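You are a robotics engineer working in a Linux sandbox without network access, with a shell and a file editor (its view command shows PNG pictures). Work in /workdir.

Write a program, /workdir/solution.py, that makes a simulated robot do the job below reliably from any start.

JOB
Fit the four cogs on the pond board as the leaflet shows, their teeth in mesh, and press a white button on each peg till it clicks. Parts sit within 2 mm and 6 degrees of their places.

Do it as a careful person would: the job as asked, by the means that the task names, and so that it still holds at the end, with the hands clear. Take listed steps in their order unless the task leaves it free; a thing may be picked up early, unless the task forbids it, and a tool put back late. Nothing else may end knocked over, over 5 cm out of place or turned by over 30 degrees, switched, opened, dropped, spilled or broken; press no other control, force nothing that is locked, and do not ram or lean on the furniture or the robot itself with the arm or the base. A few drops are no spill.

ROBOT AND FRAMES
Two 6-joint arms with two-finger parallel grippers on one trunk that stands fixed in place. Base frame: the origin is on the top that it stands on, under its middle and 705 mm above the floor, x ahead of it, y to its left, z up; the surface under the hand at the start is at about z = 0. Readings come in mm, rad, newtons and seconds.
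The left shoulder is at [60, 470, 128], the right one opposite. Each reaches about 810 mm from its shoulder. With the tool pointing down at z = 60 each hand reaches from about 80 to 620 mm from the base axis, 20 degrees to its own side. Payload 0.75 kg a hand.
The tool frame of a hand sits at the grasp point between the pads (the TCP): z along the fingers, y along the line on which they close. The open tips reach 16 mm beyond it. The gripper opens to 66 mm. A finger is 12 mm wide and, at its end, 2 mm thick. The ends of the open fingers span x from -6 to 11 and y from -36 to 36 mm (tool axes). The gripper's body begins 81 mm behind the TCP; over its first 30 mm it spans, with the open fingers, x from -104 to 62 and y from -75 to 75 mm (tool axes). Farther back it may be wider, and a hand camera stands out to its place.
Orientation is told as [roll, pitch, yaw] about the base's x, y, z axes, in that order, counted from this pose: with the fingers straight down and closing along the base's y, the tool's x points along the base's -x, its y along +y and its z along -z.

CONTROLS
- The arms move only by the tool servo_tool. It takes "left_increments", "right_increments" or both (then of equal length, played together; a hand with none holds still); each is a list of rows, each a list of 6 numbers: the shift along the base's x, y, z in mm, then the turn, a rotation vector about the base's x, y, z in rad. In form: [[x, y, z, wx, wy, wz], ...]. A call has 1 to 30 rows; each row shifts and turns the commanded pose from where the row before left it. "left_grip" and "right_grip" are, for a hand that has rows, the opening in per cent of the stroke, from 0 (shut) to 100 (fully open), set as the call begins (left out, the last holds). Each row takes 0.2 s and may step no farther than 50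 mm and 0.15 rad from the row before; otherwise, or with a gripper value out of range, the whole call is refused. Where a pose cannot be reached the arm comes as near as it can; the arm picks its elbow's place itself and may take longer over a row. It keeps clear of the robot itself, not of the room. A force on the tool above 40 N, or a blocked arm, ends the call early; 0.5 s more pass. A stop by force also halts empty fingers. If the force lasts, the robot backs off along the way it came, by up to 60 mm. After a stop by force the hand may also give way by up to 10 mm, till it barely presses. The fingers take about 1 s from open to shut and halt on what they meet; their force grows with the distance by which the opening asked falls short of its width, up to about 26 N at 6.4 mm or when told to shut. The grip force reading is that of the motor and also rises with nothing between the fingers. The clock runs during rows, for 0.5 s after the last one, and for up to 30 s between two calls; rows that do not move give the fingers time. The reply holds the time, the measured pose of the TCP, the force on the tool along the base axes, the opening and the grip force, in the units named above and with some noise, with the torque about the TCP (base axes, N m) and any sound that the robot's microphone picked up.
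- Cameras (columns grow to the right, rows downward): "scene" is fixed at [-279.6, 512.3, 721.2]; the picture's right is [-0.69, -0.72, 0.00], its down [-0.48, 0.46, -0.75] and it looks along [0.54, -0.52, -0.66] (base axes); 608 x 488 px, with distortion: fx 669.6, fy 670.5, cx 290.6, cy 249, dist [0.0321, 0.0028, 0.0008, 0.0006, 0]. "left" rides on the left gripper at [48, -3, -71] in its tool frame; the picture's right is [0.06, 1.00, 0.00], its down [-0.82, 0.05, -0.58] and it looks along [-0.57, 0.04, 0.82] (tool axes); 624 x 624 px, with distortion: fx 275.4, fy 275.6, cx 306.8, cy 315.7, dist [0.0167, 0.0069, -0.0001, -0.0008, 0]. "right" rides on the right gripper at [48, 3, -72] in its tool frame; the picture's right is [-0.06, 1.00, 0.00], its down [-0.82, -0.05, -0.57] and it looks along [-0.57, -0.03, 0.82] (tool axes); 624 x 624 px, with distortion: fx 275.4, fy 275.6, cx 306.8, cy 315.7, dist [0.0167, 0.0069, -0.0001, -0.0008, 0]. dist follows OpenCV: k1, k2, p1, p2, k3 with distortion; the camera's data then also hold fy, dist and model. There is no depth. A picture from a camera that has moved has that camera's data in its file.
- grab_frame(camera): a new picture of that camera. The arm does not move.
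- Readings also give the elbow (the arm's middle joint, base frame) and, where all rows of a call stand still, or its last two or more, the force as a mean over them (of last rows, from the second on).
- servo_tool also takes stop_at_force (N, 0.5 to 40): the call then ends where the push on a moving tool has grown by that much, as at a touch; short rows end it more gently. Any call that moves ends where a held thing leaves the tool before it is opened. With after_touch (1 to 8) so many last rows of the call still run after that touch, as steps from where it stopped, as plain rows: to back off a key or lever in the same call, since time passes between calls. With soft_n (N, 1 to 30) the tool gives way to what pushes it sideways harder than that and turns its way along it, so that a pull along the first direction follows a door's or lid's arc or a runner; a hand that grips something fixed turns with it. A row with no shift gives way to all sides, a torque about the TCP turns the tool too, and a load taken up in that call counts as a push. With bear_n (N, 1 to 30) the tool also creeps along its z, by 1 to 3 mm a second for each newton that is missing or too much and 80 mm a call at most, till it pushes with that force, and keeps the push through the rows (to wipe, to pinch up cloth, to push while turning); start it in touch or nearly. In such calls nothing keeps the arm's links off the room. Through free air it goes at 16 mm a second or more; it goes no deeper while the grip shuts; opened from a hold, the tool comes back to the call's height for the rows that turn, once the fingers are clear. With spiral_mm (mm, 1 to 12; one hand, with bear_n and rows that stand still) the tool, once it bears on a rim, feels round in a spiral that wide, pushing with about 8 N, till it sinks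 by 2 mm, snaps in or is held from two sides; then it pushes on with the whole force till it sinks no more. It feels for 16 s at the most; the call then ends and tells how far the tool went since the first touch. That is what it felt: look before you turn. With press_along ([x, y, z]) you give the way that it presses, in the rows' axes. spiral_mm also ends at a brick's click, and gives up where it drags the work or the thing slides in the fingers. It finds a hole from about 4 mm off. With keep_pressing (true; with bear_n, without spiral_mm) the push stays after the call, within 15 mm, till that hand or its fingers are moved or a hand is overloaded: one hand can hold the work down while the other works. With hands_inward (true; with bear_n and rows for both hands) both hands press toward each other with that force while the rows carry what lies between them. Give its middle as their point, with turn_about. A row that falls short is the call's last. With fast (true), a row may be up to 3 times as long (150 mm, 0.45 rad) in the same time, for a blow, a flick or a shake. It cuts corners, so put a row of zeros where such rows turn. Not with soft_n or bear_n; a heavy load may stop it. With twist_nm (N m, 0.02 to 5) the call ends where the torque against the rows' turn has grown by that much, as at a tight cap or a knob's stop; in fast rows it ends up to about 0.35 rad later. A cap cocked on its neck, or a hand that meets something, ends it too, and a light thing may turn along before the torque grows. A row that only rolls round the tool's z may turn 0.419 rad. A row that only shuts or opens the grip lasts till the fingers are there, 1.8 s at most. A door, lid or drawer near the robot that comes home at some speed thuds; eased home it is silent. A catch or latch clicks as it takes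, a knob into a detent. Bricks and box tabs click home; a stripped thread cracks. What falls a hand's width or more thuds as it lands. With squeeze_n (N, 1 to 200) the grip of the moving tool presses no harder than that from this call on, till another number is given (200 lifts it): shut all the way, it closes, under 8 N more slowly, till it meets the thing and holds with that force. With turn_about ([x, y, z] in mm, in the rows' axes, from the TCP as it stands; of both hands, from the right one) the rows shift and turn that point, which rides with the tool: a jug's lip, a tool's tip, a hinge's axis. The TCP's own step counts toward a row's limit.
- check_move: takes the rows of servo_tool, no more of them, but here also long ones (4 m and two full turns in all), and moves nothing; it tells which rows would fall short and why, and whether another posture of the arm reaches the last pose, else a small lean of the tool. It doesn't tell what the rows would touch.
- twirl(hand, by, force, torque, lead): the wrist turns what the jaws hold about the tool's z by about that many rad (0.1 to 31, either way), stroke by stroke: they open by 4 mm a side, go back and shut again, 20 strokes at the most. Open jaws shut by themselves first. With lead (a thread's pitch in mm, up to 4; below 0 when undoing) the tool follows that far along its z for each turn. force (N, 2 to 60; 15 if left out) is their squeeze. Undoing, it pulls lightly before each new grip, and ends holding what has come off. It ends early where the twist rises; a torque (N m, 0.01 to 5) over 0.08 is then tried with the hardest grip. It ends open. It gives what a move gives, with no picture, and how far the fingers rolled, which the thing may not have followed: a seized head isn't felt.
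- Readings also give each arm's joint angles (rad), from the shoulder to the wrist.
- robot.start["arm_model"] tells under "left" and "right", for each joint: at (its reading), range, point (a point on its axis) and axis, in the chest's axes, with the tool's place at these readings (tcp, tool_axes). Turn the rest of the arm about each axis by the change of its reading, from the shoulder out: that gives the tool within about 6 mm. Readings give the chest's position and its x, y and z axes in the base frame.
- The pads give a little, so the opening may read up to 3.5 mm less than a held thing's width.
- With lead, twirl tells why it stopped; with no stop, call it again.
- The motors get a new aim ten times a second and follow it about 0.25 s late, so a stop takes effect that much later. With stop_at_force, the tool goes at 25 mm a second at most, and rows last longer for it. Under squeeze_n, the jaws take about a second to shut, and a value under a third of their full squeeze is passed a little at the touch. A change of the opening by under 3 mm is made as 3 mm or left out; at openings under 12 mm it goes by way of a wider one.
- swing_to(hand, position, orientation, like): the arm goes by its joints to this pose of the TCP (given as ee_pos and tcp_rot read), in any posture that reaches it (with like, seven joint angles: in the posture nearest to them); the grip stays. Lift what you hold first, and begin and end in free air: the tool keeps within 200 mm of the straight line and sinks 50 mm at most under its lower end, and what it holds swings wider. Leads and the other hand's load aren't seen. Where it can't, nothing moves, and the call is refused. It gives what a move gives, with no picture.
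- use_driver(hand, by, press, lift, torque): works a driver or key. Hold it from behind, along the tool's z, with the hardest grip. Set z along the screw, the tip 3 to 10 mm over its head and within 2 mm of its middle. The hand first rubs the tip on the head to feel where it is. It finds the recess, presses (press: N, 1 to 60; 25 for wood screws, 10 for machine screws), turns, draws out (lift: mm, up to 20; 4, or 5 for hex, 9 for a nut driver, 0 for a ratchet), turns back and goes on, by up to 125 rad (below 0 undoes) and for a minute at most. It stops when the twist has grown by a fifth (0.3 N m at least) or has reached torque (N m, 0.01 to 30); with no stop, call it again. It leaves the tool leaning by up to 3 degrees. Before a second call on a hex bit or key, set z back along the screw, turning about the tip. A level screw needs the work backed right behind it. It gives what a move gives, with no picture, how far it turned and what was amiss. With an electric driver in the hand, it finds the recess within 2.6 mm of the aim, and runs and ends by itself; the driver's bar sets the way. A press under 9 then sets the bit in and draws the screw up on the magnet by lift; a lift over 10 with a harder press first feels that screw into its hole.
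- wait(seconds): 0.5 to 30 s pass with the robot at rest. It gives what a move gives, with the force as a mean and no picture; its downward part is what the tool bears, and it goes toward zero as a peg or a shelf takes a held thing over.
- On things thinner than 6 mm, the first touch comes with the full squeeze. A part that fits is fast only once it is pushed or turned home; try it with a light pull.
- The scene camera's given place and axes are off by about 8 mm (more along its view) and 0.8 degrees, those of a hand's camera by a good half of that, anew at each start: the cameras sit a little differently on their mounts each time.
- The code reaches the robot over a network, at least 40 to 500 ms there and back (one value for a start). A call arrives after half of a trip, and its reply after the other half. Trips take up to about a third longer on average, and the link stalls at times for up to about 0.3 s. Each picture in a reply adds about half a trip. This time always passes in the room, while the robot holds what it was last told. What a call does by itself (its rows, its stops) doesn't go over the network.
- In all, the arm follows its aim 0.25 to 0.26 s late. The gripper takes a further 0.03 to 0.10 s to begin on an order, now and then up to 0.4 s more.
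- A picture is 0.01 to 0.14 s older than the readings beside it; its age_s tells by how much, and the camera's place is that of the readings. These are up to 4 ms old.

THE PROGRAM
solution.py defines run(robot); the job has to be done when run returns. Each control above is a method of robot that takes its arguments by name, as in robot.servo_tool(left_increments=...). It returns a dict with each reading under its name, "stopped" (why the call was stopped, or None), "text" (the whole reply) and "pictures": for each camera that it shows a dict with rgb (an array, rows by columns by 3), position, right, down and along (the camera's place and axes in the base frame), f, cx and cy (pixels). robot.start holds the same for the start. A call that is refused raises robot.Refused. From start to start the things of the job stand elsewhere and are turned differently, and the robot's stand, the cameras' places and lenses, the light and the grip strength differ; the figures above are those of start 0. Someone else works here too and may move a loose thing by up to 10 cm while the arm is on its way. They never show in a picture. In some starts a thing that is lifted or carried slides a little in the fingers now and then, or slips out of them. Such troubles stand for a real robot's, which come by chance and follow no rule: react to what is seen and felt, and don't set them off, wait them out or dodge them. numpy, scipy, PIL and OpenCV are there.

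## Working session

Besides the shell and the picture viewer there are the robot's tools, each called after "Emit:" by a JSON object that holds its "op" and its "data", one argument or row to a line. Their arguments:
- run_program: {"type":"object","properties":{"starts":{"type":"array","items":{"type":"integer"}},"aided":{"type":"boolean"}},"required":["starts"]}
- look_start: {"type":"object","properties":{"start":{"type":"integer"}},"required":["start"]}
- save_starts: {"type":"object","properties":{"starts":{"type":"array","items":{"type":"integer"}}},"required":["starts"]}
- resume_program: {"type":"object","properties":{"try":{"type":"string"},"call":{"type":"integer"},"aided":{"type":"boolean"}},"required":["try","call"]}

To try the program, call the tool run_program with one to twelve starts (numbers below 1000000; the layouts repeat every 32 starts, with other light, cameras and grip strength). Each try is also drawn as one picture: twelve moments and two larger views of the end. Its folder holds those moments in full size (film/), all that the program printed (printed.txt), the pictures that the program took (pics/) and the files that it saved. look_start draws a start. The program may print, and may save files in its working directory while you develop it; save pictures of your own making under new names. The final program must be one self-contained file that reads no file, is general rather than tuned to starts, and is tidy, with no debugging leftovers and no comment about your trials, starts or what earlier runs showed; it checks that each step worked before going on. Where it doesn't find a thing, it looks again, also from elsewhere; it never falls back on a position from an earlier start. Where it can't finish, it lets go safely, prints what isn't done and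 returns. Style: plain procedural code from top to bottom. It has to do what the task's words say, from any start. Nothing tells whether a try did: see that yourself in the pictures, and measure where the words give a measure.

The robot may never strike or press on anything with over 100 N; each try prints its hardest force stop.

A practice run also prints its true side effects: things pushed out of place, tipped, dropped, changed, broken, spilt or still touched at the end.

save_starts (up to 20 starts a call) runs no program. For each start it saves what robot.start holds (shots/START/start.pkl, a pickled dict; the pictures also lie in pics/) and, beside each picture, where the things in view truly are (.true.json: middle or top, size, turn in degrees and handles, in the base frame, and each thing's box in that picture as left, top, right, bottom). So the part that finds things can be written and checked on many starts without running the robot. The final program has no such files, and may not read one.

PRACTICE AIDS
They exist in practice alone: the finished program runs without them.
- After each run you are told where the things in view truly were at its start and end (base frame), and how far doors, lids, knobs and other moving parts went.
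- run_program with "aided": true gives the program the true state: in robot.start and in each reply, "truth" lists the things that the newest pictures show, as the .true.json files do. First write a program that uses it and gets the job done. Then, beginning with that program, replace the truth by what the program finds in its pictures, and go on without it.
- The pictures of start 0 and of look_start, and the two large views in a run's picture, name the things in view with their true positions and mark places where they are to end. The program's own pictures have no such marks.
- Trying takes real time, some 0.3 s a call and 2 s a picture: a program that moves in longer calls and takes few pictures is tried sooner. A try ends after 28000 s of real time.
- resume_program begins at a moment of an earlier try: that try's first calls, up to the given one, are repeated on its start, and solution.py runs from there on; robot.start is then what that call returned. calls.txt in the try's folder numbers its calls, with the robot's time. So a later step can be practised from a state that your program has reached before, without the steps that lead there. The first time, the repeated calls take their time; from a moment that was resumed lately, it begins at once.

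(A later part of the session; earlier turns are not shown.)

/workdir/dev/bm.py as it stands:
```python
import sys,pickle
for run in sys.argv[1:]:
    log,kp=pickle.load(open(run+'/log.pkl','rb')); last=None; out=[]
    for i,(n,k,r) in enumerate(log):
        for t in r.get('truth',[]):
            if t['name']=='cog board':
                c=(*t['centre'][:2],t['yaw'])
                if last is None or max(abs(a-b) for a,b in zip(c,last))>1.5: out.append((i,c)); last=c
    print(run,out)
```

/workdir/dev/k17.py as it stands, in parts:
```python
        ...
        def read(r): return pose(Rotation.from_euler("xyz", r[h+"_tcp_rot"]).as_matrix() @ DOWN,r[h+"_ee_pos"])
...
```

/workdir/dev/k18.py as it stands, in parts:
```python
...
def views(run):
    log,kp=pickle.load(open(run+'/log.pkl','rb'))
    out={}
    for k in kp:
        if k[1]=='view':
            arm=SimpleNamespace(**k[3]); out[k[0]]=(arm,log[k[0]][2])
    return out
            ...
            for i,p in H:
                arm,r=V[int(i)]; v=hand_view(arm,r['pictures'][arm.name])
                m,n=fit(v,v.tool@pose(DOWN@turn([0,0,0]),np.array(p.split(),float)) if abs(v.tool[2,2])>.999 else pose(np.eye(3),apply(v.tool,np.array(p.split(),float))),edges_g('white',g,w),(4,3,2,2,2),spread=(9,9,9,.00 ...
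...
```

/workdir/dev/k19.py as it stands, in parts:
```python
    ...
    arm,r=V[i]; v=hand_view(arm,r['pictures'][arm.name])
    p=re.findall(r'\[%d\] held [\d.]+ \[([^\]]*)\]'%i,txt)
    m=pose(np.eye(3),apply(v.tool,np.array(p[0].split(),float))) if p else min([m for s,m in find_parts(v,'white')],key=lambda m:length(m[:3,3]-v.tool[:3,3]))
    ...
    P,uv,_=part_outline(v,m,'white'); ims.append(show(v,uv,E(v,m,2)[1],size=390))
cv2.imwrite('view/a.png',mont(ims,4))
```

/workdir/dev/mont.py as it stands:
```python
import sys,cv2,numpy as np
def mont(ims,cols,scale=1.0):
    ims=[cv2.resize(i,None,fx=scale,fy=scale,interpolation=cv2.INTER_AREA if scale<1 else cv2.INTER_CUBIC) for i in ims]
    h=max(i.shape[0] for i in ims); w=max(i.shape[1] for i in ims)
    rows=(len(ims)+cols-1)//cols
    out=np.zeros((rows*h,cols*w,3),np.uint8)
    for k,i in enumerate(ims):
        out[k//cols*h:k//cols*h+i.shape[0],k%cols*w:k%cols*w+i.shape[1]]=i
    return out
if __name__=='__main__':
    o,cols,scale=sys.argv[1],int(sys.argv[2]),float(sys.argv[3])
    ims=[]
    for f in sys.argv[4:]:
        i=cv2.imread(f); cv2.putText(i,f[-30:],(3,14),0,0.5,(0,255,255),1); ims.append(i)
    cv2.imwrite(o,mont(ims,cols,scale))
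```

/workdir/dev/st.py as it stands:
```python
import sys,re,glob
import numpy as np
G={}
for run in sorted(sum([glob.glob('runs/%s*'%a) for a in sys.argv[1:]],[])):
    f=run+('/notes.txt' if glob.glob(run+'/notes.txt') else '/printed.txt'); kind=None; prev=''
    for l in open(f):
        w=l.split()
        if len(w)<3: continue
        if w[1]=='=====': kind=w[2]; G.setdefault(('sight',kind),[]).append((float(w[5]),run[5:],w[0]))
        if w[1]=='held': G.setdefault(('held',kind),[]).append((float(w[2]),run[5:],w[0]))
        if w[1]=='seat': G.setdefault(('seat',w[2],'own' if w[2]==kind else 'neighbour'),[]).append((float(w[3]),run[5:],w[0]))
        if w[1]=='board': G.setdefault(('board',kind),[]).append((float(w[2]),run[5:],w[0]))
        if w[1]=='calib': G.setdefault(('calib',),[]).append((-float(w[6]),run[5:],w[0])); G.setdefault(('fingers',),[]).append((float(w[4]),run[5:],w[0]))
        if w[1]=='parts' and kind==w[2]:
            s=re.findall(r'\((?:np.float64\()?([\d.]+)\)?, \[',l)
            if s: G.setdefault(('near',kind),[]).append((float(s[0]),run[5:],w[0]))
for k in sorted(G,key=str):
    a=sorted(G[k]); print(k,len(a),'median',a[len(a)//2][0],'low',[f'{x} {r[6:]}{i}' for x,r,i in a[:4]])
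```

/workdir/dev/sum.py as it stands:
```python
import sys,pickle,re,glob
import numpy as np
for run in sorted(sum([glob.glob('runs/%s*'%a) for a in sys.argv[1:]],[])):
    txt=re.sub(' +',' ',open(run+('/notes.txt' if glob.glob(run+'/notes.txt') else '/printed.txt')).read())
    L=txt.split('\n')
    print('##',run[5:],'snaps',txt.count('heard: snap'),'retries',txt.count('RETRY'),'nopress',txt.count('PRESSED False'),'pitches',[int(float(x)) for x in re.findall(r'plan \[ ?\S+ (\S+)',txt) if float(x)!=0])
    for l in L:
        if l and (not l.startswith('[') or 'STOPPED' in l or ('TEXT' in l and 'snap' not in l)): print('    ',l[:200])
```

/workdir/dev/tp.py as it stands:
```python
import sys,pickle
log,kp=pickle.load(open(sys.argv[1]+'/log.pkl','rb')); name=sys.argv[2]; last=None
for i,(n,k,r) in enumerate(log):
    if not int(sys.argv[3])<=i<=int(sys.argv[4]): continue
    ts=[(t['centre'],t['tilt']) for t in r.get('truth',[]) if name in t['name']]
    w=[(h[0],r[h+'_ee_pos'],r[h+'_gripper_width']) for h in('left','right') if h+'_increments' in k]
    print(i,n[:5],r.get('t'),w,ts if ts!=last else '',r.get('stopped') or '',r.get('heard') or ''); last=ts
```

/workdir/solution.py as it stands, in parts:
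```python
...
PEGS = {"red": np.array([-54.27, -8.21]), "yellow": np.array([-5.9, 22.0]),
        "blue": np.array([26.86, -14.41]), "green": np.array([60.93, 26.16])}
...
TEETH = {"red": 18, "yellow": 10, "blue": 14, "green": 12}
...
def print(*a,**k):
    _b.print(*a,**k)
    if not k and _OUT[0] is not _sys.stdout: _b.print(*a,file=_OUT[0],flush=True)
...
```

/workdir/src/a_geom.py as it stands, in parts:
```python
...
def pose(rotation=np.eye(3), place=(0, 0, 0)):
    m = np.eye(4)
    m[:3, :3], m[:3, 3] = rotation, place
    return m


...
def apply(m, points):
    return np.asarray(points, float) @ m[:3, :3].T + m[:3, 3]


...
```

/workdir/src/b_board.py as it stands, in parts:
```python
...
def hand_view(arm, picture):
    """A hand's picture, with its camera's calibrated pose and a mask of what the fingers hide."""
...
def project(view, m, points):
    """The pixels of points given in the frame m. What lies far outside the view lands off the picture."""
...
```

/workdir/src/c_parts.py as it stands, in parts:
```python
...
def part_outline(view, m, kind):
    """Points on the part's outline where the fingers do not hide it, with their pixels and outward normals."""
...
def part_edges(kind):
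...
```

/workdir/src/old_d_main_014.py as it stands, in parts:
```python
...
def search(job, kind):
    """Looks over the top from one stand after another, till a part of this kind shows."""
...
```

```bash
cd /workdir; python3 dev/sum.py 015; python3 dev/st.py 015; python3 dev/bm.py runs/015*
```

```text
## 015_start100 snaps 4 retries 0 nopress 0 pitches [-12, -12]
     All four cogs are in mesh, and all four buttons have clicked.
## 015_start101 snaps 4 retries 1 nopress 0 pitches [-6]
     All four cogs are in mesh, and all four buttons have clicked.
## 015_start102 snaps 4 retries 1 nopress 0 pitches [-6, -6, -6]
     All four cogs are in mesh, and all four buttons have clicked.
## 015_start103 snaps 4 retries 0 nopress 0 pitches [-6]
     [61] STOPPED stopped in row 4 (left hand): the held thing left the tool; the commanded pose is now the measured one
     [61] TEXT stopped in row 4 (left hand): the held thing left the tool; the commanded pose is now the measured one
     The red part: the move was stopped.
     All four cogs are in mesh, and all four buttons have clicked.
## 015_start105 snaps 4 retries 2 nopress 0 pitches [-12, -6]
     All four cogs are in mesh, and all four buttons have clicked.
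## 015_start106 snaps 4 retries 0 nopress 0 pitches [-6]
     All four cogs are in mesh, and all four buttons have clicked.
## 015_start107 snaps 4 retries 1 nopress 0 pitches [-6, -6]
     The white part: the part is not seen in the fingers.
     All four cogs are in mesh, and all four buttons have clicked.
## 015_start108 snaps 4 retries 0 nopress 0 pitches [-12]
     All four cogs are in mesh, and all four buttons have clicked.
## 015_start110 snaps 4 retries 1 nopress 0 pitches [-6]
     All four cogs are in mesh, and all four buttons have clicked.
## 015_start111 snaps 4 retries 1 nopress 0 pitches [-12]
     All four cogs are in mesh, and all four buttons have clicked.
## 015_start113 snaps 4 retries 0 nopress 0 pitches [-6]
     All four cogs are in mesh, and all four buttons have clicked.
## 015_start117 snaps 4 retries 0 nopress 0 pitches []
     All four cogs are in mesh, and all four buttons have clicked.
('board', 'blue') 49 median 400.0 low ['212.0 art110[147]', '230.0 art101[130]', '237.0 art111[121]', '238.0 art102[128]']
('board', 'green') 48 median 260.0 low ['112.0 art101[160]', '125.0 art103[190]', '132.0 art111[151]', '144.0 art106[169]']
('board', 'red') 48 median 340.0 low ['192.0 art101[65]', '253.0 art117[68]', '263.0 art106[58]', '268.0 art110[70]']
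('board', 'white') 829 median 294.0 low ['128.0 art108[209]', '132.0 art108[211]', '142.0 art101[303]', '142.0 art108[205]']
('board', 'yellow') 48 median 410.0 low ['130.0 art108[104]', '167.0 art100[98]', '193.0 art105[97]', '241.0 art102[97]']
('calib',) 31 median -2.02 low ['-132.4 art113[17]', '-123.99 art113[26]', '-106.17 art113[20]', '-100.39 art113[23]']
('fingers',) 31 median 72.0 low ['72.0 art100[17]', '72.0 art100[37]', '72.0 art101[17]', '72.0 art101[37]']
('held', 'blue') 37 median 0.82 low ['0.59 art102[115]', '0.62 art107[114]', '0.63 art105[117]', '0.63 art113[126]']
('held', 'green') 36 median 0.74 low ['0.53 art106[152]', '0.56 art117[148]', '0.58 art102[146]', '0.59 art106[158]']
('held', 'red') 37 median 0.69 low ['0.55 art106[60]', '0.59 art106[58]', '0.61 art117[59]', '0.62 art117[57]']
('held', 'white') 729 median 0.94 low ['0.32 art107[402]', '0.46 art108[322]', '0.56 art107[442]', '0.57 art105[385]']
('held', 'yellow') 36 median 0.85 low ['0.52 art117[92]', '0.66 art107[89]', '0.7 art107[87]', '0.78 art106[96]']
('near', 'blue') 24 median 0.75 low ['0.64 art111[104]', '0.64 art113[121]', '0.65 art102[109]', '0.65 art105[109]']
('near', 'green') 24 median 0.7 low ['0.54 art101[144]', '0.55 art106[147]', '0.61 art117[143]', '0.62 art103[172]']
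('near', 'red') 28 median 0.73 low ['0.63 art101[46]', '0.65 art106[43]', '0.66 art117[46]', '0.68 art103[55]']
('near', 'white') 100 median 0.89 low ['0.69 art102[335]', '0.79 art105[344]', '0.81 art101[279]', '0.81 art107[413]']
('near', 'yellow') 25 median 0.71 low ['0.62 art111[76]', '0.63 art102[73]', '0.66 art101[79]', '0.66 art117[79]']
('seat', 'blue', 'neighbour') 24 median 0.67 low ['0.43 art110[170]', '0.46 art110[172]', '0.55 art103[184]', '0.56 art117[154]']
('seat', 'blue', 'own') 12 median 0.68 low ['0.62 art102[133]', '0.63 art105[137]', '0.65 art101[135]', '0.65 art113[142]']
('seat', 'green', 'own') 12 median 0.66 low ['0.57 art101[165]', '0.61 art106[174]', '0.64 art103[195]', '0.65 art102[162]']
('seat', 'red', 'neighbour') 24 median 0.75 low ['0.68 art108[95]', '0.69 art111[87]', '0.7 art111[85]', '0.71 art107[89]']
('seat', 'red', 'own') 12 median 0.7 low ['0.61 art106[74]', '0.65 art102[67]', '0.65 art107[68]', '0.65 art117[73]']
('seat', 'white', 'own') 101 median 1.0 low ['0.0 art107[416]', '0.0 art107[420]', '0.07 art107[418]', '0.61 art102[258]']
('seat', 'yellow', 'neighbour') 25 median 0.48 low ['0.0 art100[122]', '0.0 art105[121]', '0.0 art106[124]', '0.0 art107[118]']
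('seat', 'yellow', 'own') 12 median 0.68 low ['0.6 art101[104]', '0.61 art107[100]', '0.63 art102[102]', '0.65 art103[132]']
('sight', 'blue') 12 median 0.0 low ['0.0 art100[103]', '0.0 art101[104]', '0.0 art102[102]', '0.0 art103[132]']
('sight', 'green') 12 median 0.0 low ['0.0 art100[134]', '0.0 art101[135]', '0.0 art102[133]', '0.0 art103[163]']
('sight', 'red') 13 median 0.0 low ['0.0 art100[40]', '0.0 art101[40]', '0.0 art102[40]', '0.0 art103[49]']
('sight', 'white') 49 median 0.0 low ['0.0 art100[168]', '0.0 art100[219]', '0.0 art100[283]', '0.0 art100[340]']
('sight', 'yellow') 12 median 0.0 low ['0.0 art100[71]', '0.0 art101[70]', '0.0 art102[67]', '0.0 art103[98]']
runs/015_start100 [(0, (359.0, 37.0, -96.0))]
runs/015_start101 [(0, (237.0, 53.0, -5.0)), (318, (239.0, 51.0, -6.0)), (324, (241.0, 51.0, -7.0)), (326, (243.0, 50.0, -7.0)), (334, (245.0, 50.0, -8.0)), (342, (247.0, 49.0, -9.0))]
runs/015_start102 [(0, (266.0, 48.0, -24.0))]
runs/015_start103 [(0, (273.0, 21.0, -10.0)), (13, (252.0, 41.0, -11.0)), (14, (235.0, 57.0, -11.0))]
runs/015_start105 [(0, (338.0, 41.0, -82.0)), (405, (340.0, 41.0, -82.0)), (479, (341.0, 43.0, -81.0)), (483, (343.0, 44.0, -80.0)), (489, (345.0, 45.0, -78.0)), (493, (347.0, 46.0, -78.0))]
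runs/015_start106 [(0, (294.0, 48.0, -90.0))]
runs/015_start107 [(0, (316.0, 38.0, -86.0))]
runs/015_start108 [(0, (328.0, 48.0, -88.0))]
runs/015_start110 [(0, (257.0, 37.0, 98.0))]
runs/015_start111 [(0, (270.0, 59.0, -16.0))]
runs/015_start113 [(0, (261.0, 50.0, -89.0)), (16, (201.0, 69.0, -91.0)), (17, (178.0, 76.0, -92.0))]
runs/015_start117 [(0, (237.0, 25.0, -6.0))]
```

```bash
cd /workdir; cat > dev/ya.py <<'E'
import sys,pickle,glob
T={'red':360,'yellow':36,'blue':360/14,'green':30}
sys.path[:0]=['.']
import solution as S, numpy as np
N={'red':0.}; ks=list(S.PEGS)
for a,b in zip(ks,ks[1:]):
    x,y=S.PEGS[b]-S.PEGS[a]; t=np.arctan2(y,x); N[b]=t+np.pi+(S.TEETH[a]*(t-N[a])-np.pi)/S.TEETH[b]
N={k:np.degrees(v) for k,v in N.items()}
print({k:round(v%T[k],1) for k,v in N.items()})
for run in sorted(sum([glob.glob('runs/%s*'%a) for a in sys.argv[1:]],[])):
    log,kp=pickle.load(open(run+'/log.pkl','rb')); last={}; out={k:[] for k in T}; b=None
    for i,(n,k,r) in enumerate(log):
        for t in r.get('truth',[]):
            if t['name']=='cog board': b=t['yaw']
        for t in r.get('truth',[]):
            c=t['name'].split()[0]
            if t['name'].endswith(' cog') and 29<t['centre'][2]<36 and b is not None:
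                a=(t['yaw']-b-N[c]+T[c]/2)%T[c]-T[c]/2
                if c not in last or abs(a-last[c])>1.5: out[c].append(f'{i}:{a:.0f}'); last[c]=a
    print(run[9:],' | '.join(c[0]+' '+' '.join(v) for c,v in out.items()))
E
python3 dev/ya.py 015 014; python3 - <<'E'
import json,glob
T=json.load(open(glob.glob('/workdir/shots/0/pics/*scene*.true.json')[0]))
print(json.dumps(T)[:1800])
E
```

```text
{'red': np.float64(0.0), 'yellow': np.float64(35.6), 'blue': np.float64(8.0), 'green': np.float64(24.0)}
start13 r 62:0 | y 94:0 | b 125:0 | g 163:1
start16 r 65:0 | y 94:-1 | b 129:-1 | g 161:1
start2 r 64:0 | y 100:0 | b 171:0 | g 203:0
start25 r 64:0 | y 102:1 | b 135:0 | g 169:1
start30 r 63:0 | y 97:-2 100:-4 | b 125:2 | g 158:-2
start8 r 66:-1 | y 100:1 | b 132:-1 | g 164:1
start100 r 65:0 | y 97:0 | b 128:-1 | g 162:2
start101 r 64:0 | y 98:-1 101:-3 | b 129:1 | g 159:-2
start102 r 61:0 | y 96:-1 | b 127:0 | g 156:-2
start103 r 92:1 | y 126:-1 | b 157:1 | g 189:-2
start105 r 62:0 | y 96:0 169:-2 | b 131:0 166:-3 167:3 | g 162:0 165:-4 167:-8
start106 r 68:0 | y 101:1 380:-1 | b 133:3 | g 168:-3
start107 r 62:0 | y 94:0 | b 128:0 | g 164:-1
start108 r 67:0 | y 103:0 | b 138:0 | g 170:1
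start110 r 69:-2 136:-4 | y 100:4 134:8 135:2 136:13 | b 131:-5 133:-1 134:-9 135:2 136:13 146:-9 | g 180:11
start111 r 61:-1 | y 91:1 | b 120:-2 | g 150:1
start113 r 76:0 | y 108:0 | b 136:0 | g 167:1
start117 r 67:1 | y 99:-1 | b 128:0 132:2 | g 159:-2
{"time_s": 0.0, "things": [{"name": "cog board", "centre": [273.0, 43.0, 26.0], "size": [208.0, 143.0, 52.0], "yaw": 37.0, "tilt": 0, "foot_top_z": [0.0, 52.0], "box": [181, 233, 334, 319]}, {"name": "red cog", "centre": [314.0, 366.0, 20.0], "size": [79.0, 78.0, 28.0], "yaw": 78.0, "tilt": 0, "foot_top_z": [6.0, 34.0], "box": [31, 352, 86, 405]}, {"name": "yellow cog", "centre": [251.0, -143.0, 18.0], "size": [47.0, 45.0, 24.0], "yaw": 20.0, "tilt": 0, "foot_top_z": [6.0, 30.0], "box": [340, 213, 368, 237]}, {"name": "blue cog", "centre": [339.0, -187.0, 18.0], "size": [63.0, 62.0, 24.0], "yaw": 64.0, "tilt": 0, "foot_top_z": [6.0, 30.0], "box": [316, 178, 352, 204]}, {"name": "green cog", "centre": [319.0, 251.0, 18.0], "size": [55.0, 55.0, 24.0], "yaw": 40.0, "tilt": 0, "foot_top_z": [6.0, 30.0], "box": [107, 313, 148, 346]}, {"name": "peg button", "centre": [228.0, 360.0, 15.0], "size": [18.0, 18.0, 18.0], "yaw": -92.0, "tilt": 0, "foot_top_z": [6.0, 24.0], "box": [85, 406, 102, 425]}, {"name": "peg button", "centre": [229.0, 300.0, 15.0], "size": [18.0, 18.0, 18.0], "yaw": -92.0, "tilt": 0, "foot_top_z": [6.0, 24.0], "box": [127, 378, 143, 396]}, {"name": "peg button", "centre": [233.0, 239.0, 15.0], "size": [18.0, 18.0, 18.0], "yaw": -92.0, "tilt": 0, "foot_top_z": [6.0, 24.0], "box": [164, 350, 179, 367]}, {"name": "peg button", "centre": [257.0, -217.0, 15.0], "size": [18.0, 18.0, 18.0], "yaw": -90.0, "tilt": 0, "foot_top_z": [6.0, 24.0], "box": [375, 197, 387, 211]}, {"name": "leaflet", "centre": [528.0, 16.0, 133.0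], "size": [420.0, 193.0, 265.0], "yaw": -86.0, "tilt": 0, "foot_top_z": [0.0, 265.0], "box": [6, 1, 296, 286]}, {"name": "wooden play tray", "centre": [293.0, -175.0, 7.0], "size": [170.0, 200.0, 14.0], "yaw": -90.0, "tilt": 0, "foot_top_z": [0.0, 1
```

```bash
cd /workdir; awk -F'[][]' '$2>=40 && $2<=112' runs/015_start110/notes.txt | grep -v "parts" | cut -c1-170
```

```text
[40] [('white', 0.41, [457.0, -160.0, 6.0]), ('red', 0.88, [307.0, 377.0, 3.0]), ('green', 0.85, [327.0, 264.0, 4.0]), ('yellow', 0.86, [249.0, -137.0, 8.0]), ('blue', 0.
[40] ===== red left red 0 [306.63 377.07   3.27]
[43] plan [-50.     0.   -35.67]
[46] plan [-50.     0.   -36.13]
[52] at grasp [-0.79  0.83  0.89] [ 1.93  0.13 28.38]
[53] width 20.6
[55] held 0.68 [ 0.92  0.22 33.95] [-1.02  0.22  5.57  0.65 -1.07  0.91]
[59] board 372 [ 0.55  0.39  0.19  0.05 -0.03  0.07]
[59] held 0.78 [ 1.03  0.23 34.05] [ 0.11  0.    0.1  -0.07 -0.06  0.  ]
[61] board 365 [-0.21 -0.12  0.15  0.02 -0.01 -0.03]
[61] held 0.8 [ 1.    0.23 34.02] [-0.03 -0.   -0.03  0.08 -0.03  0.01]
[67] lag 26.0 [-1.47  1.09  1.21] [-0.15  0.25  0.21] [2.2, -8.4, 13.7]
[68] lag 14.5 [-0.6   1.05  3.04] [-0.29  0.13 -0.15] [-0.1, 0.1, 7.1]
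[69] lag -1.0 [0.16 0.71 3.99] [-0.54 -0.11 -0.17] [2.9, -3.5, 5.6]
[70] board 268 [ 0.04 -0.13  0.45  0.01  0.04 -0.07]
[70] cog gap [-0.15  0.41  1.45]
[75] board 420 [-0.06  0.32 -0.11  0.03  0.02  0.04]
[75] seat red 0.76 [-0.18 -0.17  1.99] [ 0.31 -0.1 ] -1.99
[75] ===== yellow right yellow 0 [ 249.35 -137.01    8.34]
[81] plan [-10.     0.    35.71]
[86] at grasp [-0.3  -0.28  0.3 ] [ 2.78  0.29 27.8 ]
[87] width 20.7
[89] held 0.93 [ 2.64 -0.07 27.8 ] [-0.14 -0.07  0.    0.16 -0.13 -0.27]
[93] board 427 [ 0.44 -0.56  0.32  0.01  0.07 -0.05]
[93] held 0.8 [ 2.79 -0.04 27.84] [ 0.15  0.03  0.04 -0.09  0.91  0.12]
[93] seat red 0.76 [-0.02  0.15  2.51] [-0.4  -0.25] -2.05
[95] board 401 [ 0.41  0.13  0.08  0.    0.06 -0.02]
[95] held 0.82 [ 2.75 -0.06 27.72] [-0.03 -0.02 -0.12  0.27 -0.32  0.02]
[95] seat red 0.8 [0.04 0.21 2.54] [-0.26 -0.2 ] -2.03
[98] lag 26.0 [-0.47 -0.87 -0.16] [-0.03 -0.08  0.05] [0.7, 3.3, 5.5]
[99] lag 14.5 [-0.66 -0.3   2.01] [ 0.56 -0.22 -0.02] [2.3, 3.6, 5.1]
[100] lag -1.0 [-0.31  0.1   6.77] [ 0.92 -0.06  0.11] [0.0, 2.2, 8.7]
[101] lag -1.0 [-0.45 -0.02  3.56] [ 0.46 -0.32  0.05] [-1.6, -5.9, 0.8]
[102] board 269 [ 0.75  0.27  0.41 -0.09  0.1  -0.06]
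[102] cog gap [-0.09  0.14  1.39]
[107] board 502 [-0.85 -0.   -0.68  0.   -0.01  0.06]
[107] seat yellow 0.75 [ 0.35 -0.25  1.3 ] [ 0.87 -0.23] -32.48
[107] ===== blue right blue 0 [ 339.04 -179.75    8.14]
[111] plan [ 0.   -6.   39.61]
```

```bash
cd /workdir; awk -F'[][]' '($2>=41 && $2<=47) || ($2>=112 && $2<=185)' runs/015_start110/notes.txt | cut -c1-170; python3 dev/tp.py runs/015_start110 'blue cog' 126 140 | cut -c1-150
```

```text
[43] parts red [(0.73, [318.9, 373.4, 4.8])]
[43] plan [-50.     0.   -35.67]
[46] parts red [(0.76, [306.6, 345.9, 6.0])]
[46] plan [-50.     0.   -36.13]
[114] parts blue [(0.79, [340.9, -181.6, 8.9])]
[116] at grasp [-0.07 -0.62 -0.39] [ 4.67  0.71 27.44]
[117] width 20.9
[119] held 0.72 [ 4.46  0.01 26.46] [-0.21  0.01 -0.98 -0.19  0.67 -0.02]
[123] board 316 [ 0.11 -0.64  0.25 -0.09 -0.05  0.06]
[123] held 0.91 [ 4.5   0.11 26.44] [ 0.04  0.1  -0.02  0.16 -0.2  -0.04]
[123] seat yellow 0.86 [ 0.26 -0.12  2.14] [ 0.6  -0.18] -32.45
[125] board 258 [ 0.05 -0.23  0.05 -0.07 -0.05 -0.1 ]
[125] held 0.9 [ 4.52  0.11 26.4 ] [ 0.02  0.01 -0.04  0.08 -0.01 -0.02]
[125] seat yellow 0.81 [ 0.2  -0.23  1.99] [0.53 0.09] -32.42
[129] lag 26.0 [-0.52 -0.2   2.77] [ 0.27 -0.44  0.13] [5.4, 17.1, 0.4]
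[130] lag 14.5 [-0.81 -0.81  2.52] [ 0.62 -0.42 -0.21] [1.7, 5.7, 4.6]
[131] lag -1.0 [0.   0.14 8.68] [ 1.14 -0.59 -0.18] [-4.1, -10.7, 7.5]
[132] lag -1.0 [-0.1   0.14  8.58] [ 1.14 -0.59 -0.18] [-3.3, -7.6, 7.5]
[133] lag -1.0 [-0.89 -0.89  8.62] [ 0.97 -0.12 -0.37] [-7.9, -18.5, 5.6]
[134] lag -1.0 [0.8  1.29 8.46] [ 1.2  -0.76  0.04] [1.4, 6.6, 10.4]
[135] lag -1.0 [ 1.12 -0.54  8.5 ] [ 0.96 -0.19 -0.56] [-5.4, -13.9, 6.1]
[136] lag -1.0 [-1.22  1.05  8.51] [ 0.92 -0.8   0.06] [-4.2, -11.9, 3.5]
[136] RETRY
[140] board 268 [ 0.04 -0.08  0.32 -0.03 -0.03 -0.03]
[140] held 0.86 [ 5.83  0.04 31.59] [ 1.31 -0.08  5.18  0.6   1.68  2.35]
[140] seat yellow 0.77 [-0.05  0.33  1.93] [ 0.38 -0.68] -23.29
[144] lag 26.0 [-0.58 -0.42 -2.14] [ 0.11  0.09 -0.04] [1.1, 6.6, 2.8]
[145] lag 14.5 [-0.92 -0.48  0.05] [ 0.21 -0.14  0.19] [2.4, 6.3, 3.3]
[146] lag -1.0 [-0.7  -0.22  2.96] [ 0.48 -0.31  0.24] [2.4, 6.8, 9.4]
[147] board 212 [ 0.61  0.67 -0.13  0.02 -0.06 -0.07]
[147] cog gap [-0.19 -0.52  1.3 ]
[152] board 355 [-0.8  -0.48 -0.42 -0.03  0.01  0.03]
[152] seat blue 0.76 [-0.21 -0.13  1.68] [ 0.13 -0.71] -52.59
[152] ===== green left green 0 [326.67 263.74   3.68]
[158] parts green [(0.71, [336.9, 259.5, 4.2])]
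[158] plan [  0.     0.   -33.13]
[161] parts green [(0.67, [337.1, 259.2, 5.3])]
[163] at grasp [-0.04  1.08 -0.06] [ 2.94 -1.13 27.44]
[164] width 20.7
[166] held 0.64 [ 2.84  0.19 26.26] [-0.11  0.19 -1.18  0.06  0.03 -0.11]
[170] board 293 [-0.62 -1.42 -0.81 -0.04 -0.01 -0.04]
[170] held 0.89 [ 3.11  0.24 26.  ] [ 0.28  0.05 -0.26  0.16  0.26  0.06]
[170] seat blue 0.43 [-0.06 -0.27  1.67] [ 0.09 -1.27] -53.03
[172] board 250 [-0.02 -0.21 -0.08 -0.03 -0.04 -0.06]
[172] held 0.9 [ 3.08  0.26 25.95] [-0.04  0.01 -0.05 -0.17 -0.19 -0.05]
[172] seat blue 0.46 [-0.07  0.03  1.95] [-0.55 -0.65] -52.51
[178] lag 26.0 [0.2  0.86 0.19] [ 0.14 -0.39  0.39] [-2.3, 3.3, 2.6]
[179] lag 14.5 [0.06 0.4  1.11] [ 0.31 -0.22  0.26] [-0.8, -2.3, 4.0]
[180] lag -1.0 [0.01 0.24 3.46] [ 0.31 -0.21  0.24] [0.1, 0.3, 12.9]
[181] board 178 [ 0.11  0.15  0.4   0.   -0.06 -0.04]
[181] cog gap [-0.32  0.28  1.32]
126 servo 175.4 [('r', [272.5, 59.1, 73.7], 20.9)] [([265.0, 64.0, 62.0], 0)]  
127 servo 176.4 [('r', [276.1, 62.0, 82.2], 20.9)] [([269.0, 67.0, 64.0], 1)]  
128 servo 177.4 [('r', [275.2, 59.6, 76.5], 20.9)] [([268.0, 65.0, 59.0], 1)]  
129 servo 179.0 [('r', [274.4, 59.6, 69.8], 20.9)] [([267.0, 65.0, 52.0], 0)]  
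130 servo 180.8 [('r', [274.0, 58.9, 58.0], 20.9)] [([267.0, 65.0, 40.0], 2)]  
131 servo 182.8 [('r', [274.7, 59.8, 48.6], 20.9)] [([267.0, 65.0, 31.0], 0)]  
132 servo 184.4 [('r', [274.6, 59.8, 48.5], 20.9)]   
133 servo 186.0 [('r', [274.6, 60.0, 48.4], 20.9)]   
134 servo 187.6 [('r', [274.7, 59.7, 48.5], 20.9)]   
135 servo 189.2 [('r', [274.4, 60.1, 48.2], 20.9)]   
136 servo 190.8 [('r', [274.9, 59.7, 48.7], 20.9)]   
137 servo 192.1 [('r', [274.7, 59.7, 48.5], 20.9)]   
138 servo 194.5 [('r', [274.7, 61.1, 88.2], 20.9)] [([268.0, 66.0, 71.0], 0)]  
139 servo 195.7 [('r', [274.1, 59.7, 81.8], 20.9)] [([267.0, 65.0, 64.0], 1)]  
140 grab_ None []   
```

```bash
cd /workdir; awk -F'[][]' '($2>=283 && $2<=350)' runs/015_start101/notes.txt | grep -v "parts" | cut -c1-150 | sed 's/  */ /g'
```

```text
[285] at grasp [ 0.54 -0.51 -0.15] [ 3.66 0.56 18.82]
[286] width 16.7
[288] held 0.94 [ 3.84 0.19 18.49] [ 0.18 0.19 -0.33 0.02 -0.01 0. ]
[292] board 210 [-1.79 0.85 -0.37 0.06 0.02 0.06]
[292] held 1.0 [ 3.77 0.26 18.85] [-0.07 0.07 0.36 0.02 -0.01 -0. ]
[294] board 163 [-0.23 -0.44 -0.73 0.04 0.03 0.08]
[294] held 0.97 [ 3.74 0.16 18.89] [-0.03 -0.1 0.04 -0.05 0.01 -0. ]
[295] board 160 [-0.18 0.2 0.58 0.03 0.01 -0.11]
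[295] held 0.97 [ 3.78 0.21 18.79] [ 0.04 0.05 -0.1 -0.05 0.01 0. ]
[295] gap [-0.58 0.7 4.06] 4.06 behind 0.0 T z65 t0
[297] board 160 [ 0.14 -0.32 0.06 0.03 0.02 -0.04]
[297] held 0.86 [ 3.85 0.22 18.39] [ 0.08 0.02 -0.4 0.01 -0.01 0. ]
[297] gap [-0.7 -0.4 3.16] 3.16 behind 0 T z64 t0
[299] board 167 [-0.07 -0.02 0.02 0.04 0.03 0. ]
[299] held 0.77 [ 4.03 0.21 17.88] [ 0.18 -0.02 -0.51 0.04 -0.01 0. ]
[299] gap [-0.84 -0.01 3.24] 3.24 behind 0 T z63 t0
[301] board 144 [-0.08 0.45 0.16 0.01 -0.02 -0.06]
[301] held 0.71 [ 4.37 0.25 16.86] [ 0.34 0.05 -1.02 0.09 -0.02 -0. ]
[301] gap [-1.41 0.16 3.85] 3.85 behind 0 T z63 t0
[303] board 142 [ 0.26 -0.29 -0.01 0.02 -0.01 0.03]
[303] held 0.69 [ 4.75 0.07 15.59] [ 0.38 -0.18 -1.27 0.05 -0.01 0. ]
[303] gap [-0.34 0.47 2.38] 2.38 behind 0 T z60 t0
[305] board 153 [-0.09 0.33 0.07 0.03 -0.03 0.04]
[305] held 0.69 [ 5.1 -0.09 14.52] [ 0.35 -0.16 -1.07 0.01 -0. 0. ]
[305] gap [-0.58 0.22 2.69] 2.69 behind 0 T z59 t0
[307] board 144 [-0.01 -0.06 -0.69 0.04 0. -0.03]
[307] held 0.69 [ 5.32 -0.21 13.82] [ 0.21 -0.11 -0.7 0.01 -0. 0. ]
[307] gap [-0.93 -0.06 2.9 ] 2.9 behind 0 T z58 t0
[309] board 150 [ 0.01 -0.22 0.43 0.03 -0.01 -0. ]
[309] held 0.67 [ 5.71 -0.27 12.63] [ 0.39 -0.07 -1.2 0.01 -0. -0. ]
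[309] gap [-1.22 -0.34 2.96] 2.96 behind 0 T z58 t1
[311] board 153 [ 0.01 0.02 0.02 0.01 -0.01 0.03]
[311] held 0.71 [ 5.84 -0.32 12.22] [ 0.13 -0.05 -0.41 0.01 -0.01 0. ]
[311] gap [-1.33 -0.5 3.14] 3.14 behind 0 T z58 t1
[313] board 152 [ 0.71 -0.43 0.18 0.01 -0.02 -0.33]
[313] held 0.66 [ 5.9 -0.23 12.32] [ 0.06 0.09 0.11 0.01 -0. 0. ]
[313] gap [-1.42 -0.49 2.73] 2.73 behind 0 T z57 t1
[315] board 150 [-0.11 0.02 0.09 0.03 -0.01 -0.03]
[315] held 0.68 [ 5.94 -0.28 12.19] [ 0.04 -0.05 -0.13 0.01 -0.01 0. ]
[315] gap [-1.36 -0.47 2.66] 2.66 behind 0 T z57 t1
[317] board 157 [ 0.42 -0.28 -0.1 0.01 -0.01 -0.09]
[317] held 0.71 [ 5.94 -0.25 12.37] [ 0. 0.03 0.18 0.01 -0.01 0. ]
[317] gap [-1.36 -0.48 2.45] 2.45 behind 0 T z57 t1
[319] board 155 [ 1.33 -0.7 0.01 0. -0. -0.55]
[319] held 0.71 [ 6.05 -0.3 12.46] [ 0.11 -0.05 0.09 0. -0. 0. ]
[319] gap [-1.2 -0.37 2.17] 2.17 behind 0 T z57 t2
[321] board 155 [ 0.24 -0.07 -0.24 0.01 0.01 -0.19]
[321] held 0.72 [ 6.1 -0.29 12.49] [ 0.06 0.01 0.03 0. -0. 0. ]
[321] gap [-1.25 -0.24 1.96] 1.96 behind 0 T z57 t3
[323] board 151 [ 0.95 -0.16 0.09 0. 0.01 -0.19]
[323] held 0.72 [ 6.1 -0.27 12.61] [-0.01 0.02 0.13 0.01 -0. -0. ]
[323] gap [-1.25 -0.1 1.73] 1.73 behind 0 T z57 t3
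[325] board 158 [ 0.27 -0.11 -0.02 0.01 -0.01 -0.09]
[325] held 0.69 [ 6.13 -0.25 12.65] [ 0.03 0.02 0.04 0.01 -0. -0. ]
[325] gap [-1.14 -0.06 1.64] 1.64 behind 0 T z57 t3
[327] board 160 [ 1.7 -0.67 0.15 0.01 0. -0.69]
[327] held 0.75 [ 6.19 -0.23 13.16] [ 0.06 0.01 0.51 0.01 0. -0. ]
[327] gap [-1. -0.04 0.97] 0.97 behind 0 T z57 t4
[329] board 161 [ 0.37 -0.13 -0.07 0.03 -0. -0.17]
[329] held 0.74 [ 6.2 -0.19 13.3 ] [ 0.01 0.05 0.14 0.01 0. -0. ]
[329] gap [-0.83 0. 0.71] 0.71 behind 0 T z57 t5
[331] board 161 [ 0.11 0.04 0.01 -0.02 0.01 -0.03]
[331] held 0.73 [ 6.24 -0.19 13.2 ] [ 0.03 -0. -0.1 0.01 0. -0. ]
[331] gap [-0.98 -0.08 0.72] 0.72 behind 0 T z57 t5
[333] board 154 [ 0.12 -0.04 -0.02 0.01 0. -0.05]
[333] held 0.73 [ 6.24 -0.23 13.17] [ 0.01 -0.04 -0.04 0. 0. -0. ]
[333] gap [-1.03 -0.06 0.75] 0.75 behind 0 T z56 t5
[335] board 159 [ 1.62 -0.83 -0. 0. 0.02 -0.5 ]
[335] held 0.7 [ 5.97 -0.01 14.45] [-0.27 0.23 1.28 0.07 -0.01 -0. ]
[335] gap [-0.56 0.1 -0.47] -0.47 behind 0 T z57 t5
[337] board 163 [-0.07 0.01 -0.01 -0. 0.01 -0. ]
[337] held 0.71 [ 6.05 -0.05 14.23] [ 0.08 -0.05 -0.22 0.06 -0.01 -0. ]
[337] gap [-0.58 0.08 -0.33] -0.33 behind 1.2 T z56 t5
[339] board 159 [ 0.7 0.22 -0.03 0.01 0.02 -0.22]
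[339] held 0.69 [ 5.88 0.04 14.96] [-0.17 0.09 0.73 0.07 -0.01 0.01]
[339] gap [-0.35 0.12 -1.17] -1.17 behind 2.3 T z56 t6
[341] board 157 [ 0.05 0.02 -0.06 0.01 0.01 0.01]
[341] held 0.7 [ 5.88 0.04 14.92] [ 0.01 0. -0.04 0.08 -0.01 0.01]
[341] gap [-0.3 0.12 -1.16] -1.16 behind 2.2 T z56 t6
[342] RETRY
[346] board 193 [ 1.5 -0.83 0.41 -0.01 0.03 -0.53]
[346] held 0.97 [ 5.7 -0.03 16.1 ] [ 1.97 -0.19 -2.79 -0.09 0.01 0. ]
[347] board 174 [ 0.04 0.03 -0.04 -0. 0.03 -0.01]
[347] held 0.96 [ 5.65 -0.02 16.23] [-0.05 0.01 0.12 -0.09 0.02 0. ]
[347] gap [-4.6 1.17 10.17] 10.17 behind 0.0 T z69 t9
[349] board 191 [-0.06 0.24 -0.08 -0.01 0.02 0.02]
[349] held 1.0 [ 5.89 0.01 15.68] [ 0.24 0.03 -0.55 -0.01 -0.01 0. ]
[349] gap [ 0.29 -0.55 8.01] 8.01 behind 0 T z66 t8
```

```bash
cd /workdir; cat > dev/hv.py <<'E'
# overlay of the held fit at given calls: python3 dev/hv.py run kind calls...
import sys,pickle,re; sys.path[:0]=['.','dev']
from k18 import *
from mont import mont
run,kind=sys.argv[1:3]; V=views(run); txt=open(run+'/notes.txt').read(); ims=[]
for i in map(int,sys.argv[3:]):
    arm,r=V[i]; v=hand_view(arm,r['pictures'][arm.name])
    p=np.array(re.search(r'\[%d\] held [\d.]+ \[([^\]]*)\]'%i,txt).group(1).split(),float)
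    m=pose(np.eye(3),apply(v.tool,p)); c=project(v,m,[0,0,9]).astype(int); h=55; z=4
    im=(255*(np.clip(v.rgb,0,255)[c[1]-h:c[1]+h,c[0]-h:c[0]+h,::-1]/255.)**.7).astype(np.uint8); im=cv2.resize(im,None,fx=z,fy=z,interpolation=cv2.INTER_CUBIC)
    for q in part_outline(v,m,kind)[1]: cv2.circle(im,tuple(((q-c+h+.5)*z).astype(int)),1,(0,0,255),-1)
    for q in part_edges(kind)(v,m,2)[1]: cv2.circle(im,tuple(((q-c+h+.5)*z).astype(int)),1,(0,255,0),-1)
    cv2.putText(im,str(i),(3,14),0,.5,(0,255,255)); ims.append(im)
cv2.imwrite('view/a.png',mont(ims,4))
E
python3 dev/hv.py runs/015_start101 white 295 299 303 309; cp view/a.png view/b.png;  awk -F'[][]' '($2>=388 && $2<=420)' runs/015_start107/notes.txt | grep -v "parts\|board" | cut -c1-150 | sed 's/  */ /g'; echo;  awk -F'[][]' '($2>=380 && $2<=497)' runs/015_start105/notes.txt | grep  "gap\|RET\|===\|held" | cut -c1-100 | sed 's/  */ /g' | sed -E 's/(held [0-9.]+ \[[^]]*\]).*/\1/' | paste - - | head -60
```

```text
[391] held 0.97 [ 1. -0.03 18.61] [-0.18 -0.02 0.4 0. -0. -0. ]
[393] held 0.97 [ 1.05 0.04 18.52] [ 0.05 0.07 -0.09 0.04 -0. -0. ]
[394] held 0.97 [ 1.02 0.03 18.61] [-0.03 -0.01 0.09 0.04 0. -0. ]
[394] gap [-0.61 -1.04 6.95] 6.95 behind 0.0 T z69 t0
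[396] held 0.95 [ 1.12 0.04 18.39] [ 0.1 0.01 -0.21 0.03 -0. -0. ]
[396] gap [-0.46 -0.76 5.04] 5.04 behind 0 T z66 t0
[398] held 0.97 [ 0.98 0.06 18.71] [-0.14 0.01 0.32 0.05 0. -0. ]
[398] gap [0.77 0. 1.31] 1.63 behind 0 T z63 t0
[400] held 0.63 [ 2. -0.35 16.19] [ 1.02 -0.41 -2.53 -0.08 -0.01 0. ]
[400] gap [-1.36 -0.8 1.99] 1.99 behind 0 T z61 t0
[402] held 0.32 [ 2.84 -0.63 14.23] [ 0.84 -0.28 -1.96 -0.07 -0. 0. ]
[416] seat white 0.0 [-0. -0. 27.] [ 0. -0.] -0.0
[418] seat white 0.07 [ 0.74 0.34 28.71] [ 0.03 -0. ] -0.0
[420] seat white 0.0 [-0. -0. 27.] [ 0. -0.] -0.0
[420] ===== white right green 0 [ 248.36 -216.39 4.72]

[381] held 0.62 [ 2.98 -0.41 16.23]	[381] gap [ 1.05 0.05 -0.27] -0.27 behind 0 T z60 t1
[383] held 0.85 [ 2.51 -0.27 17.37]	[383] gap [ 1.51 0.24 -1.39] -1.39 behind 0 T z60 t1
[385] held 0.57 [ 2.96 -0.38 16.25]	[385] gap [-0.45 0.47 -0.38] -0.38 behind 0 T z60 t0
[387] held 0.68 [ 4.32 -0.28 12.88]	[387] gap [-1.76 -0.01 2.79] 2.79 behind 0 T z59 t0
[389] held 0.7 [ 4.08 -0.28 13.48]	[389] gap [-1.35 -0.81 2.29] 2.29 behind 0 T z60 t1
[391] held 0.91 [ 2.66 -0.25 17.21]	[391] gap [ 1.56 -0.11 -1.31] -1.31 behind 0 T z60 t1
[393] held 0.87 [ 2.73 -0.27 17.04]	[393] gap [ 1.32 -0.01 -1.31] -1.31 behind 0 T z60 t1
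[395] held 0.71 [ 3.66 -0.45 14.74]	[395] gap [ 0.06 -0.22 0.67] 0.67 behind 0 T z59 t1
[397] held 0.7 [ 4.11 -0.33 13.61]	[397] gap [-0.64 -0.17 1.39] 1.39 behind 0.91 T z59 t1
[399] held 0.7 [ 4.4 -0.27 12.85]	[399] gap [-1.02 -0.09 1.83] 1.83 behind 0.61 T z59 t1
[401] held 0.68 [ 4.58 -0.22 12.42]	[401] gap [-1.22 -0. 2.01] 2.01 behind 0 T z58 t1
[403] held 0.7 [ 6.21 -0.14 8.47]	[403] gap [-2.79 -0. 2.44] 2.44 behind 0 T z55 t1
[405] held 0.7 [ 5.32 -0.14 10.69]	[405] gap [-1.85 0.03 1.72] 1.72 behind 0 T z56 t1
[406] RETRY	[410] held 1.0 [ 2.91 -0.3 16.78]
[412] held 1.0 [ 2.8 -0.33 17.14]	[413] held 1.0 [ 2.81 -0.32 17.11]
[413] gap [ 2.34 1.55 12.62] 12.62 behind 0.0 T z73 t2	[415] held 1.0 [ 2.82 -0.29 17.11]
[415] gap [0.45 0.16 9.63] 9.63 behind 0 T z70 t2	[417] held 1.0 [ 2.81 -0.27 17.14]
[417] gap [0.84 0.25 7.09] 7.09 behind 0 T z68 t2	[419] held 0.93 [ 2.88 -0.26 16.91]
[419] gap [-1.06 -1.16 2.87] 2.87 behind 0 T z64 t3	[421] held 0.91 [ 2.91 -0.27 16.86]
[421] gap [-0.25 0.13 2.25] 2.25 behind 0 T z63 t3	[423] held 0.91 [ 2.91 -0.27 16.85]
[423] gap [0.04 0.37 1.86] 1.86 behind 0 T z63 t3	[425] held 0.96 [ 2.83 -0.26 17.08]
[425] gap [1.14 0.92 1.49] 1.71 behind 0 T z62 t3	[427] held 0.96 [ 2.83 -0.25 17.04]
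[427] gap [ 0.63 -0.07 1.2 ] 1.38 behind 0 T z62 t3	[429] held 0.68 [ 3.65 -0.43 15.01]
[429] gap [-0.63 0.26 2.83] 2.83 behind 0 T z62 t3	[431] held 0.68 [ 4.3 -0.36 13.39]
[431] gap [-1.61 0.06 3.97] 3.97 behind 0 T z61 t3	[433] held 0.62 [ 3.48 -0.41 15.44]
[433] gap [ 0.53 -0.1 0.99] 0.99 behind 0 T z60 t3	[435] held 0.66 [ 3.93 -0.43 14.34]
[435] gap [0.28 0.02 1.25] 1.25 behind 0 T z59 t3	[437] held 0.68 [ 4.05 -0.37 14.03]
[437] gap [0.17 0.06 1.55] 1.55 behind 1.22 T z59 t3	[439] held 0.68 [ 4.07 -0.36 13.96]
[439] gap [0.16 0.08 1.63] 1.63 behind 0 T z59 t3	[441] held 0.68 [ 4.06 -0.35 14. ]
[441] gap [0.18 0.07 1.55] 1.55 behind 0 T z59 t3	[443] held 0.68 [ 4.04 -0.4 14.28]
[443] gap [0.45 0.05 1.11] 1.11 behind 0 T z59 t4	[445] held 0.65 [ 3.98 -0.4 14.42]
[445] gap [0.5 0.03 0.94] 0.94 behind 1.2 T z59 t4	[447] held 0.68 [ 4.08 -0.39 14.17]
[447] gap [0.36 0. 1.1 ] 1.1 behind 2.3 T z59 t4	[449] held 0.7 [ 4.1 -0.39 14.14]
[449] gap [ 0.32 -0.04 1.06] 1.06 behind 2.2 T z59 t4	[451] held 0.69 [ 4.17 -0.38 13.94]
[451] gap [ 0.19 -0.07 1.18] 1.18 behind 2.2 T z59 t4	[453] held 0.67 [ 4.29 -0.34 13.63]
[453] gap [ 0.01 -0.05 1.46] 1.46 behind 2.4 T z59 t5	[455] held 0.66 [ 4.38 -0.33 13.4 ]
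[455] gap [-0.13 -0.06 1.63] 1.63 behind 2.3 T z59 t5	[455] RETRY
[459] held 0.58 [ 3.64 -0.36 15.26]	[460] held 0.65 [ 4.83 -0.35 12.3 ]
[460] gap [-3.83 -1.69 5.35] 5.35 behind 0.0 T z62 t5	[462] held 0.95 [ 3.17 -0.22 16.46]
[462] gap [2.09 0.3 0.79] 0.79 behind 0 T z61 t3	[464] held 0.67 [ 4.42 -0.42 13.32]
[464] gap [-2.85 -0.24 4.43] 4.43 behind 0.31 T z62 t4	[466] held 0.98 [ 3.12 -0.2 16.6 ]
[466] gap [2.04 0.64 0.29] 0.42 behind 0 T z61 t3	[468] held 0.67 [ 4.22 -0.37 13.82]
[468] gap [-1.33 -0.86 2.22] 2.22 behind 0 T z60 t4	[470] held 0.84 [ 3.49 -0.35 15.65]
[470] gap [ 0.49 0.26 -0.52] -0.52 behind 0 T z59 t4	[472] held 0.77 [ 3.61 -0.36 15.37]
[472] gap [ 0.36 0.24 -0.23] -0.23 behind 1.1 T z59 t4	[474] held 0.7 [ 4.16 -0.39 13.98]
[474] gap [-0.33 0.07 0.94] 0.94 behind 2.1 T z59 t4	[476] held 0.68 [ 5.21 -0.18 11.33]
[476] gap [-1.91 -0.01 2.34] 2.34 behind 0.82 T z58 t4	[478] held 0.7 [ 5.03 -0.18 11.8 ]
[478] gap [-1.23 0.1 1.69] 1.69 behind 0 T z58 t4	[480] held 0.68 [ 5.63 -0.2 10.43]
[480] gap [-1.74 -0. 1.47] 1.47 behind 0 T z56 t4	[482] held 0.7 [ 5.79 -0.17 10.05]
[482] gap [-1.87 0. 1.59] 1.59 behind 0 T z56 t4	[484] held 0.69 [ 5.6 -0.18 10.58]
[484] gap [-1.7 0.04 0.58] 0.58 behind 0 T z55 t4	[486] held 0.68 [ 5.72 -0.17 10.3 ]
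[486] gap [-1.78 0.03 0.66] 0.66 behind 0 T z55 t4	[488] held 0.7 [ 5.43 -0.18 11.07]
[488] gap [-1.47 0.01 -0.32] -0.32 behind 0 T z55 t4	[490] held 0.68 [ 5.47 -0.17 11. ]
[490] gap [-1.53 0.02 -0.94] -0.94 behind 0 T z54 t3	[492] held 0.72 [ 5.3 -0.2 11.44]
[492] gap [-1.29 0.03 -1.01] -1.01 behind 0.3 T z54 t3	[494] held 0.68 [ 4.88 -0.25 12.52]
[494] gap [-0.84 -0. -2.08] -2.08 behind 0.46 T z55 t3	[496] held 0.68 [ 4.53 -0.29 13.41]
[496] gap [-0.4 -0.03 -2.64] -2.64 behind 2.06 T z55 t3	
```

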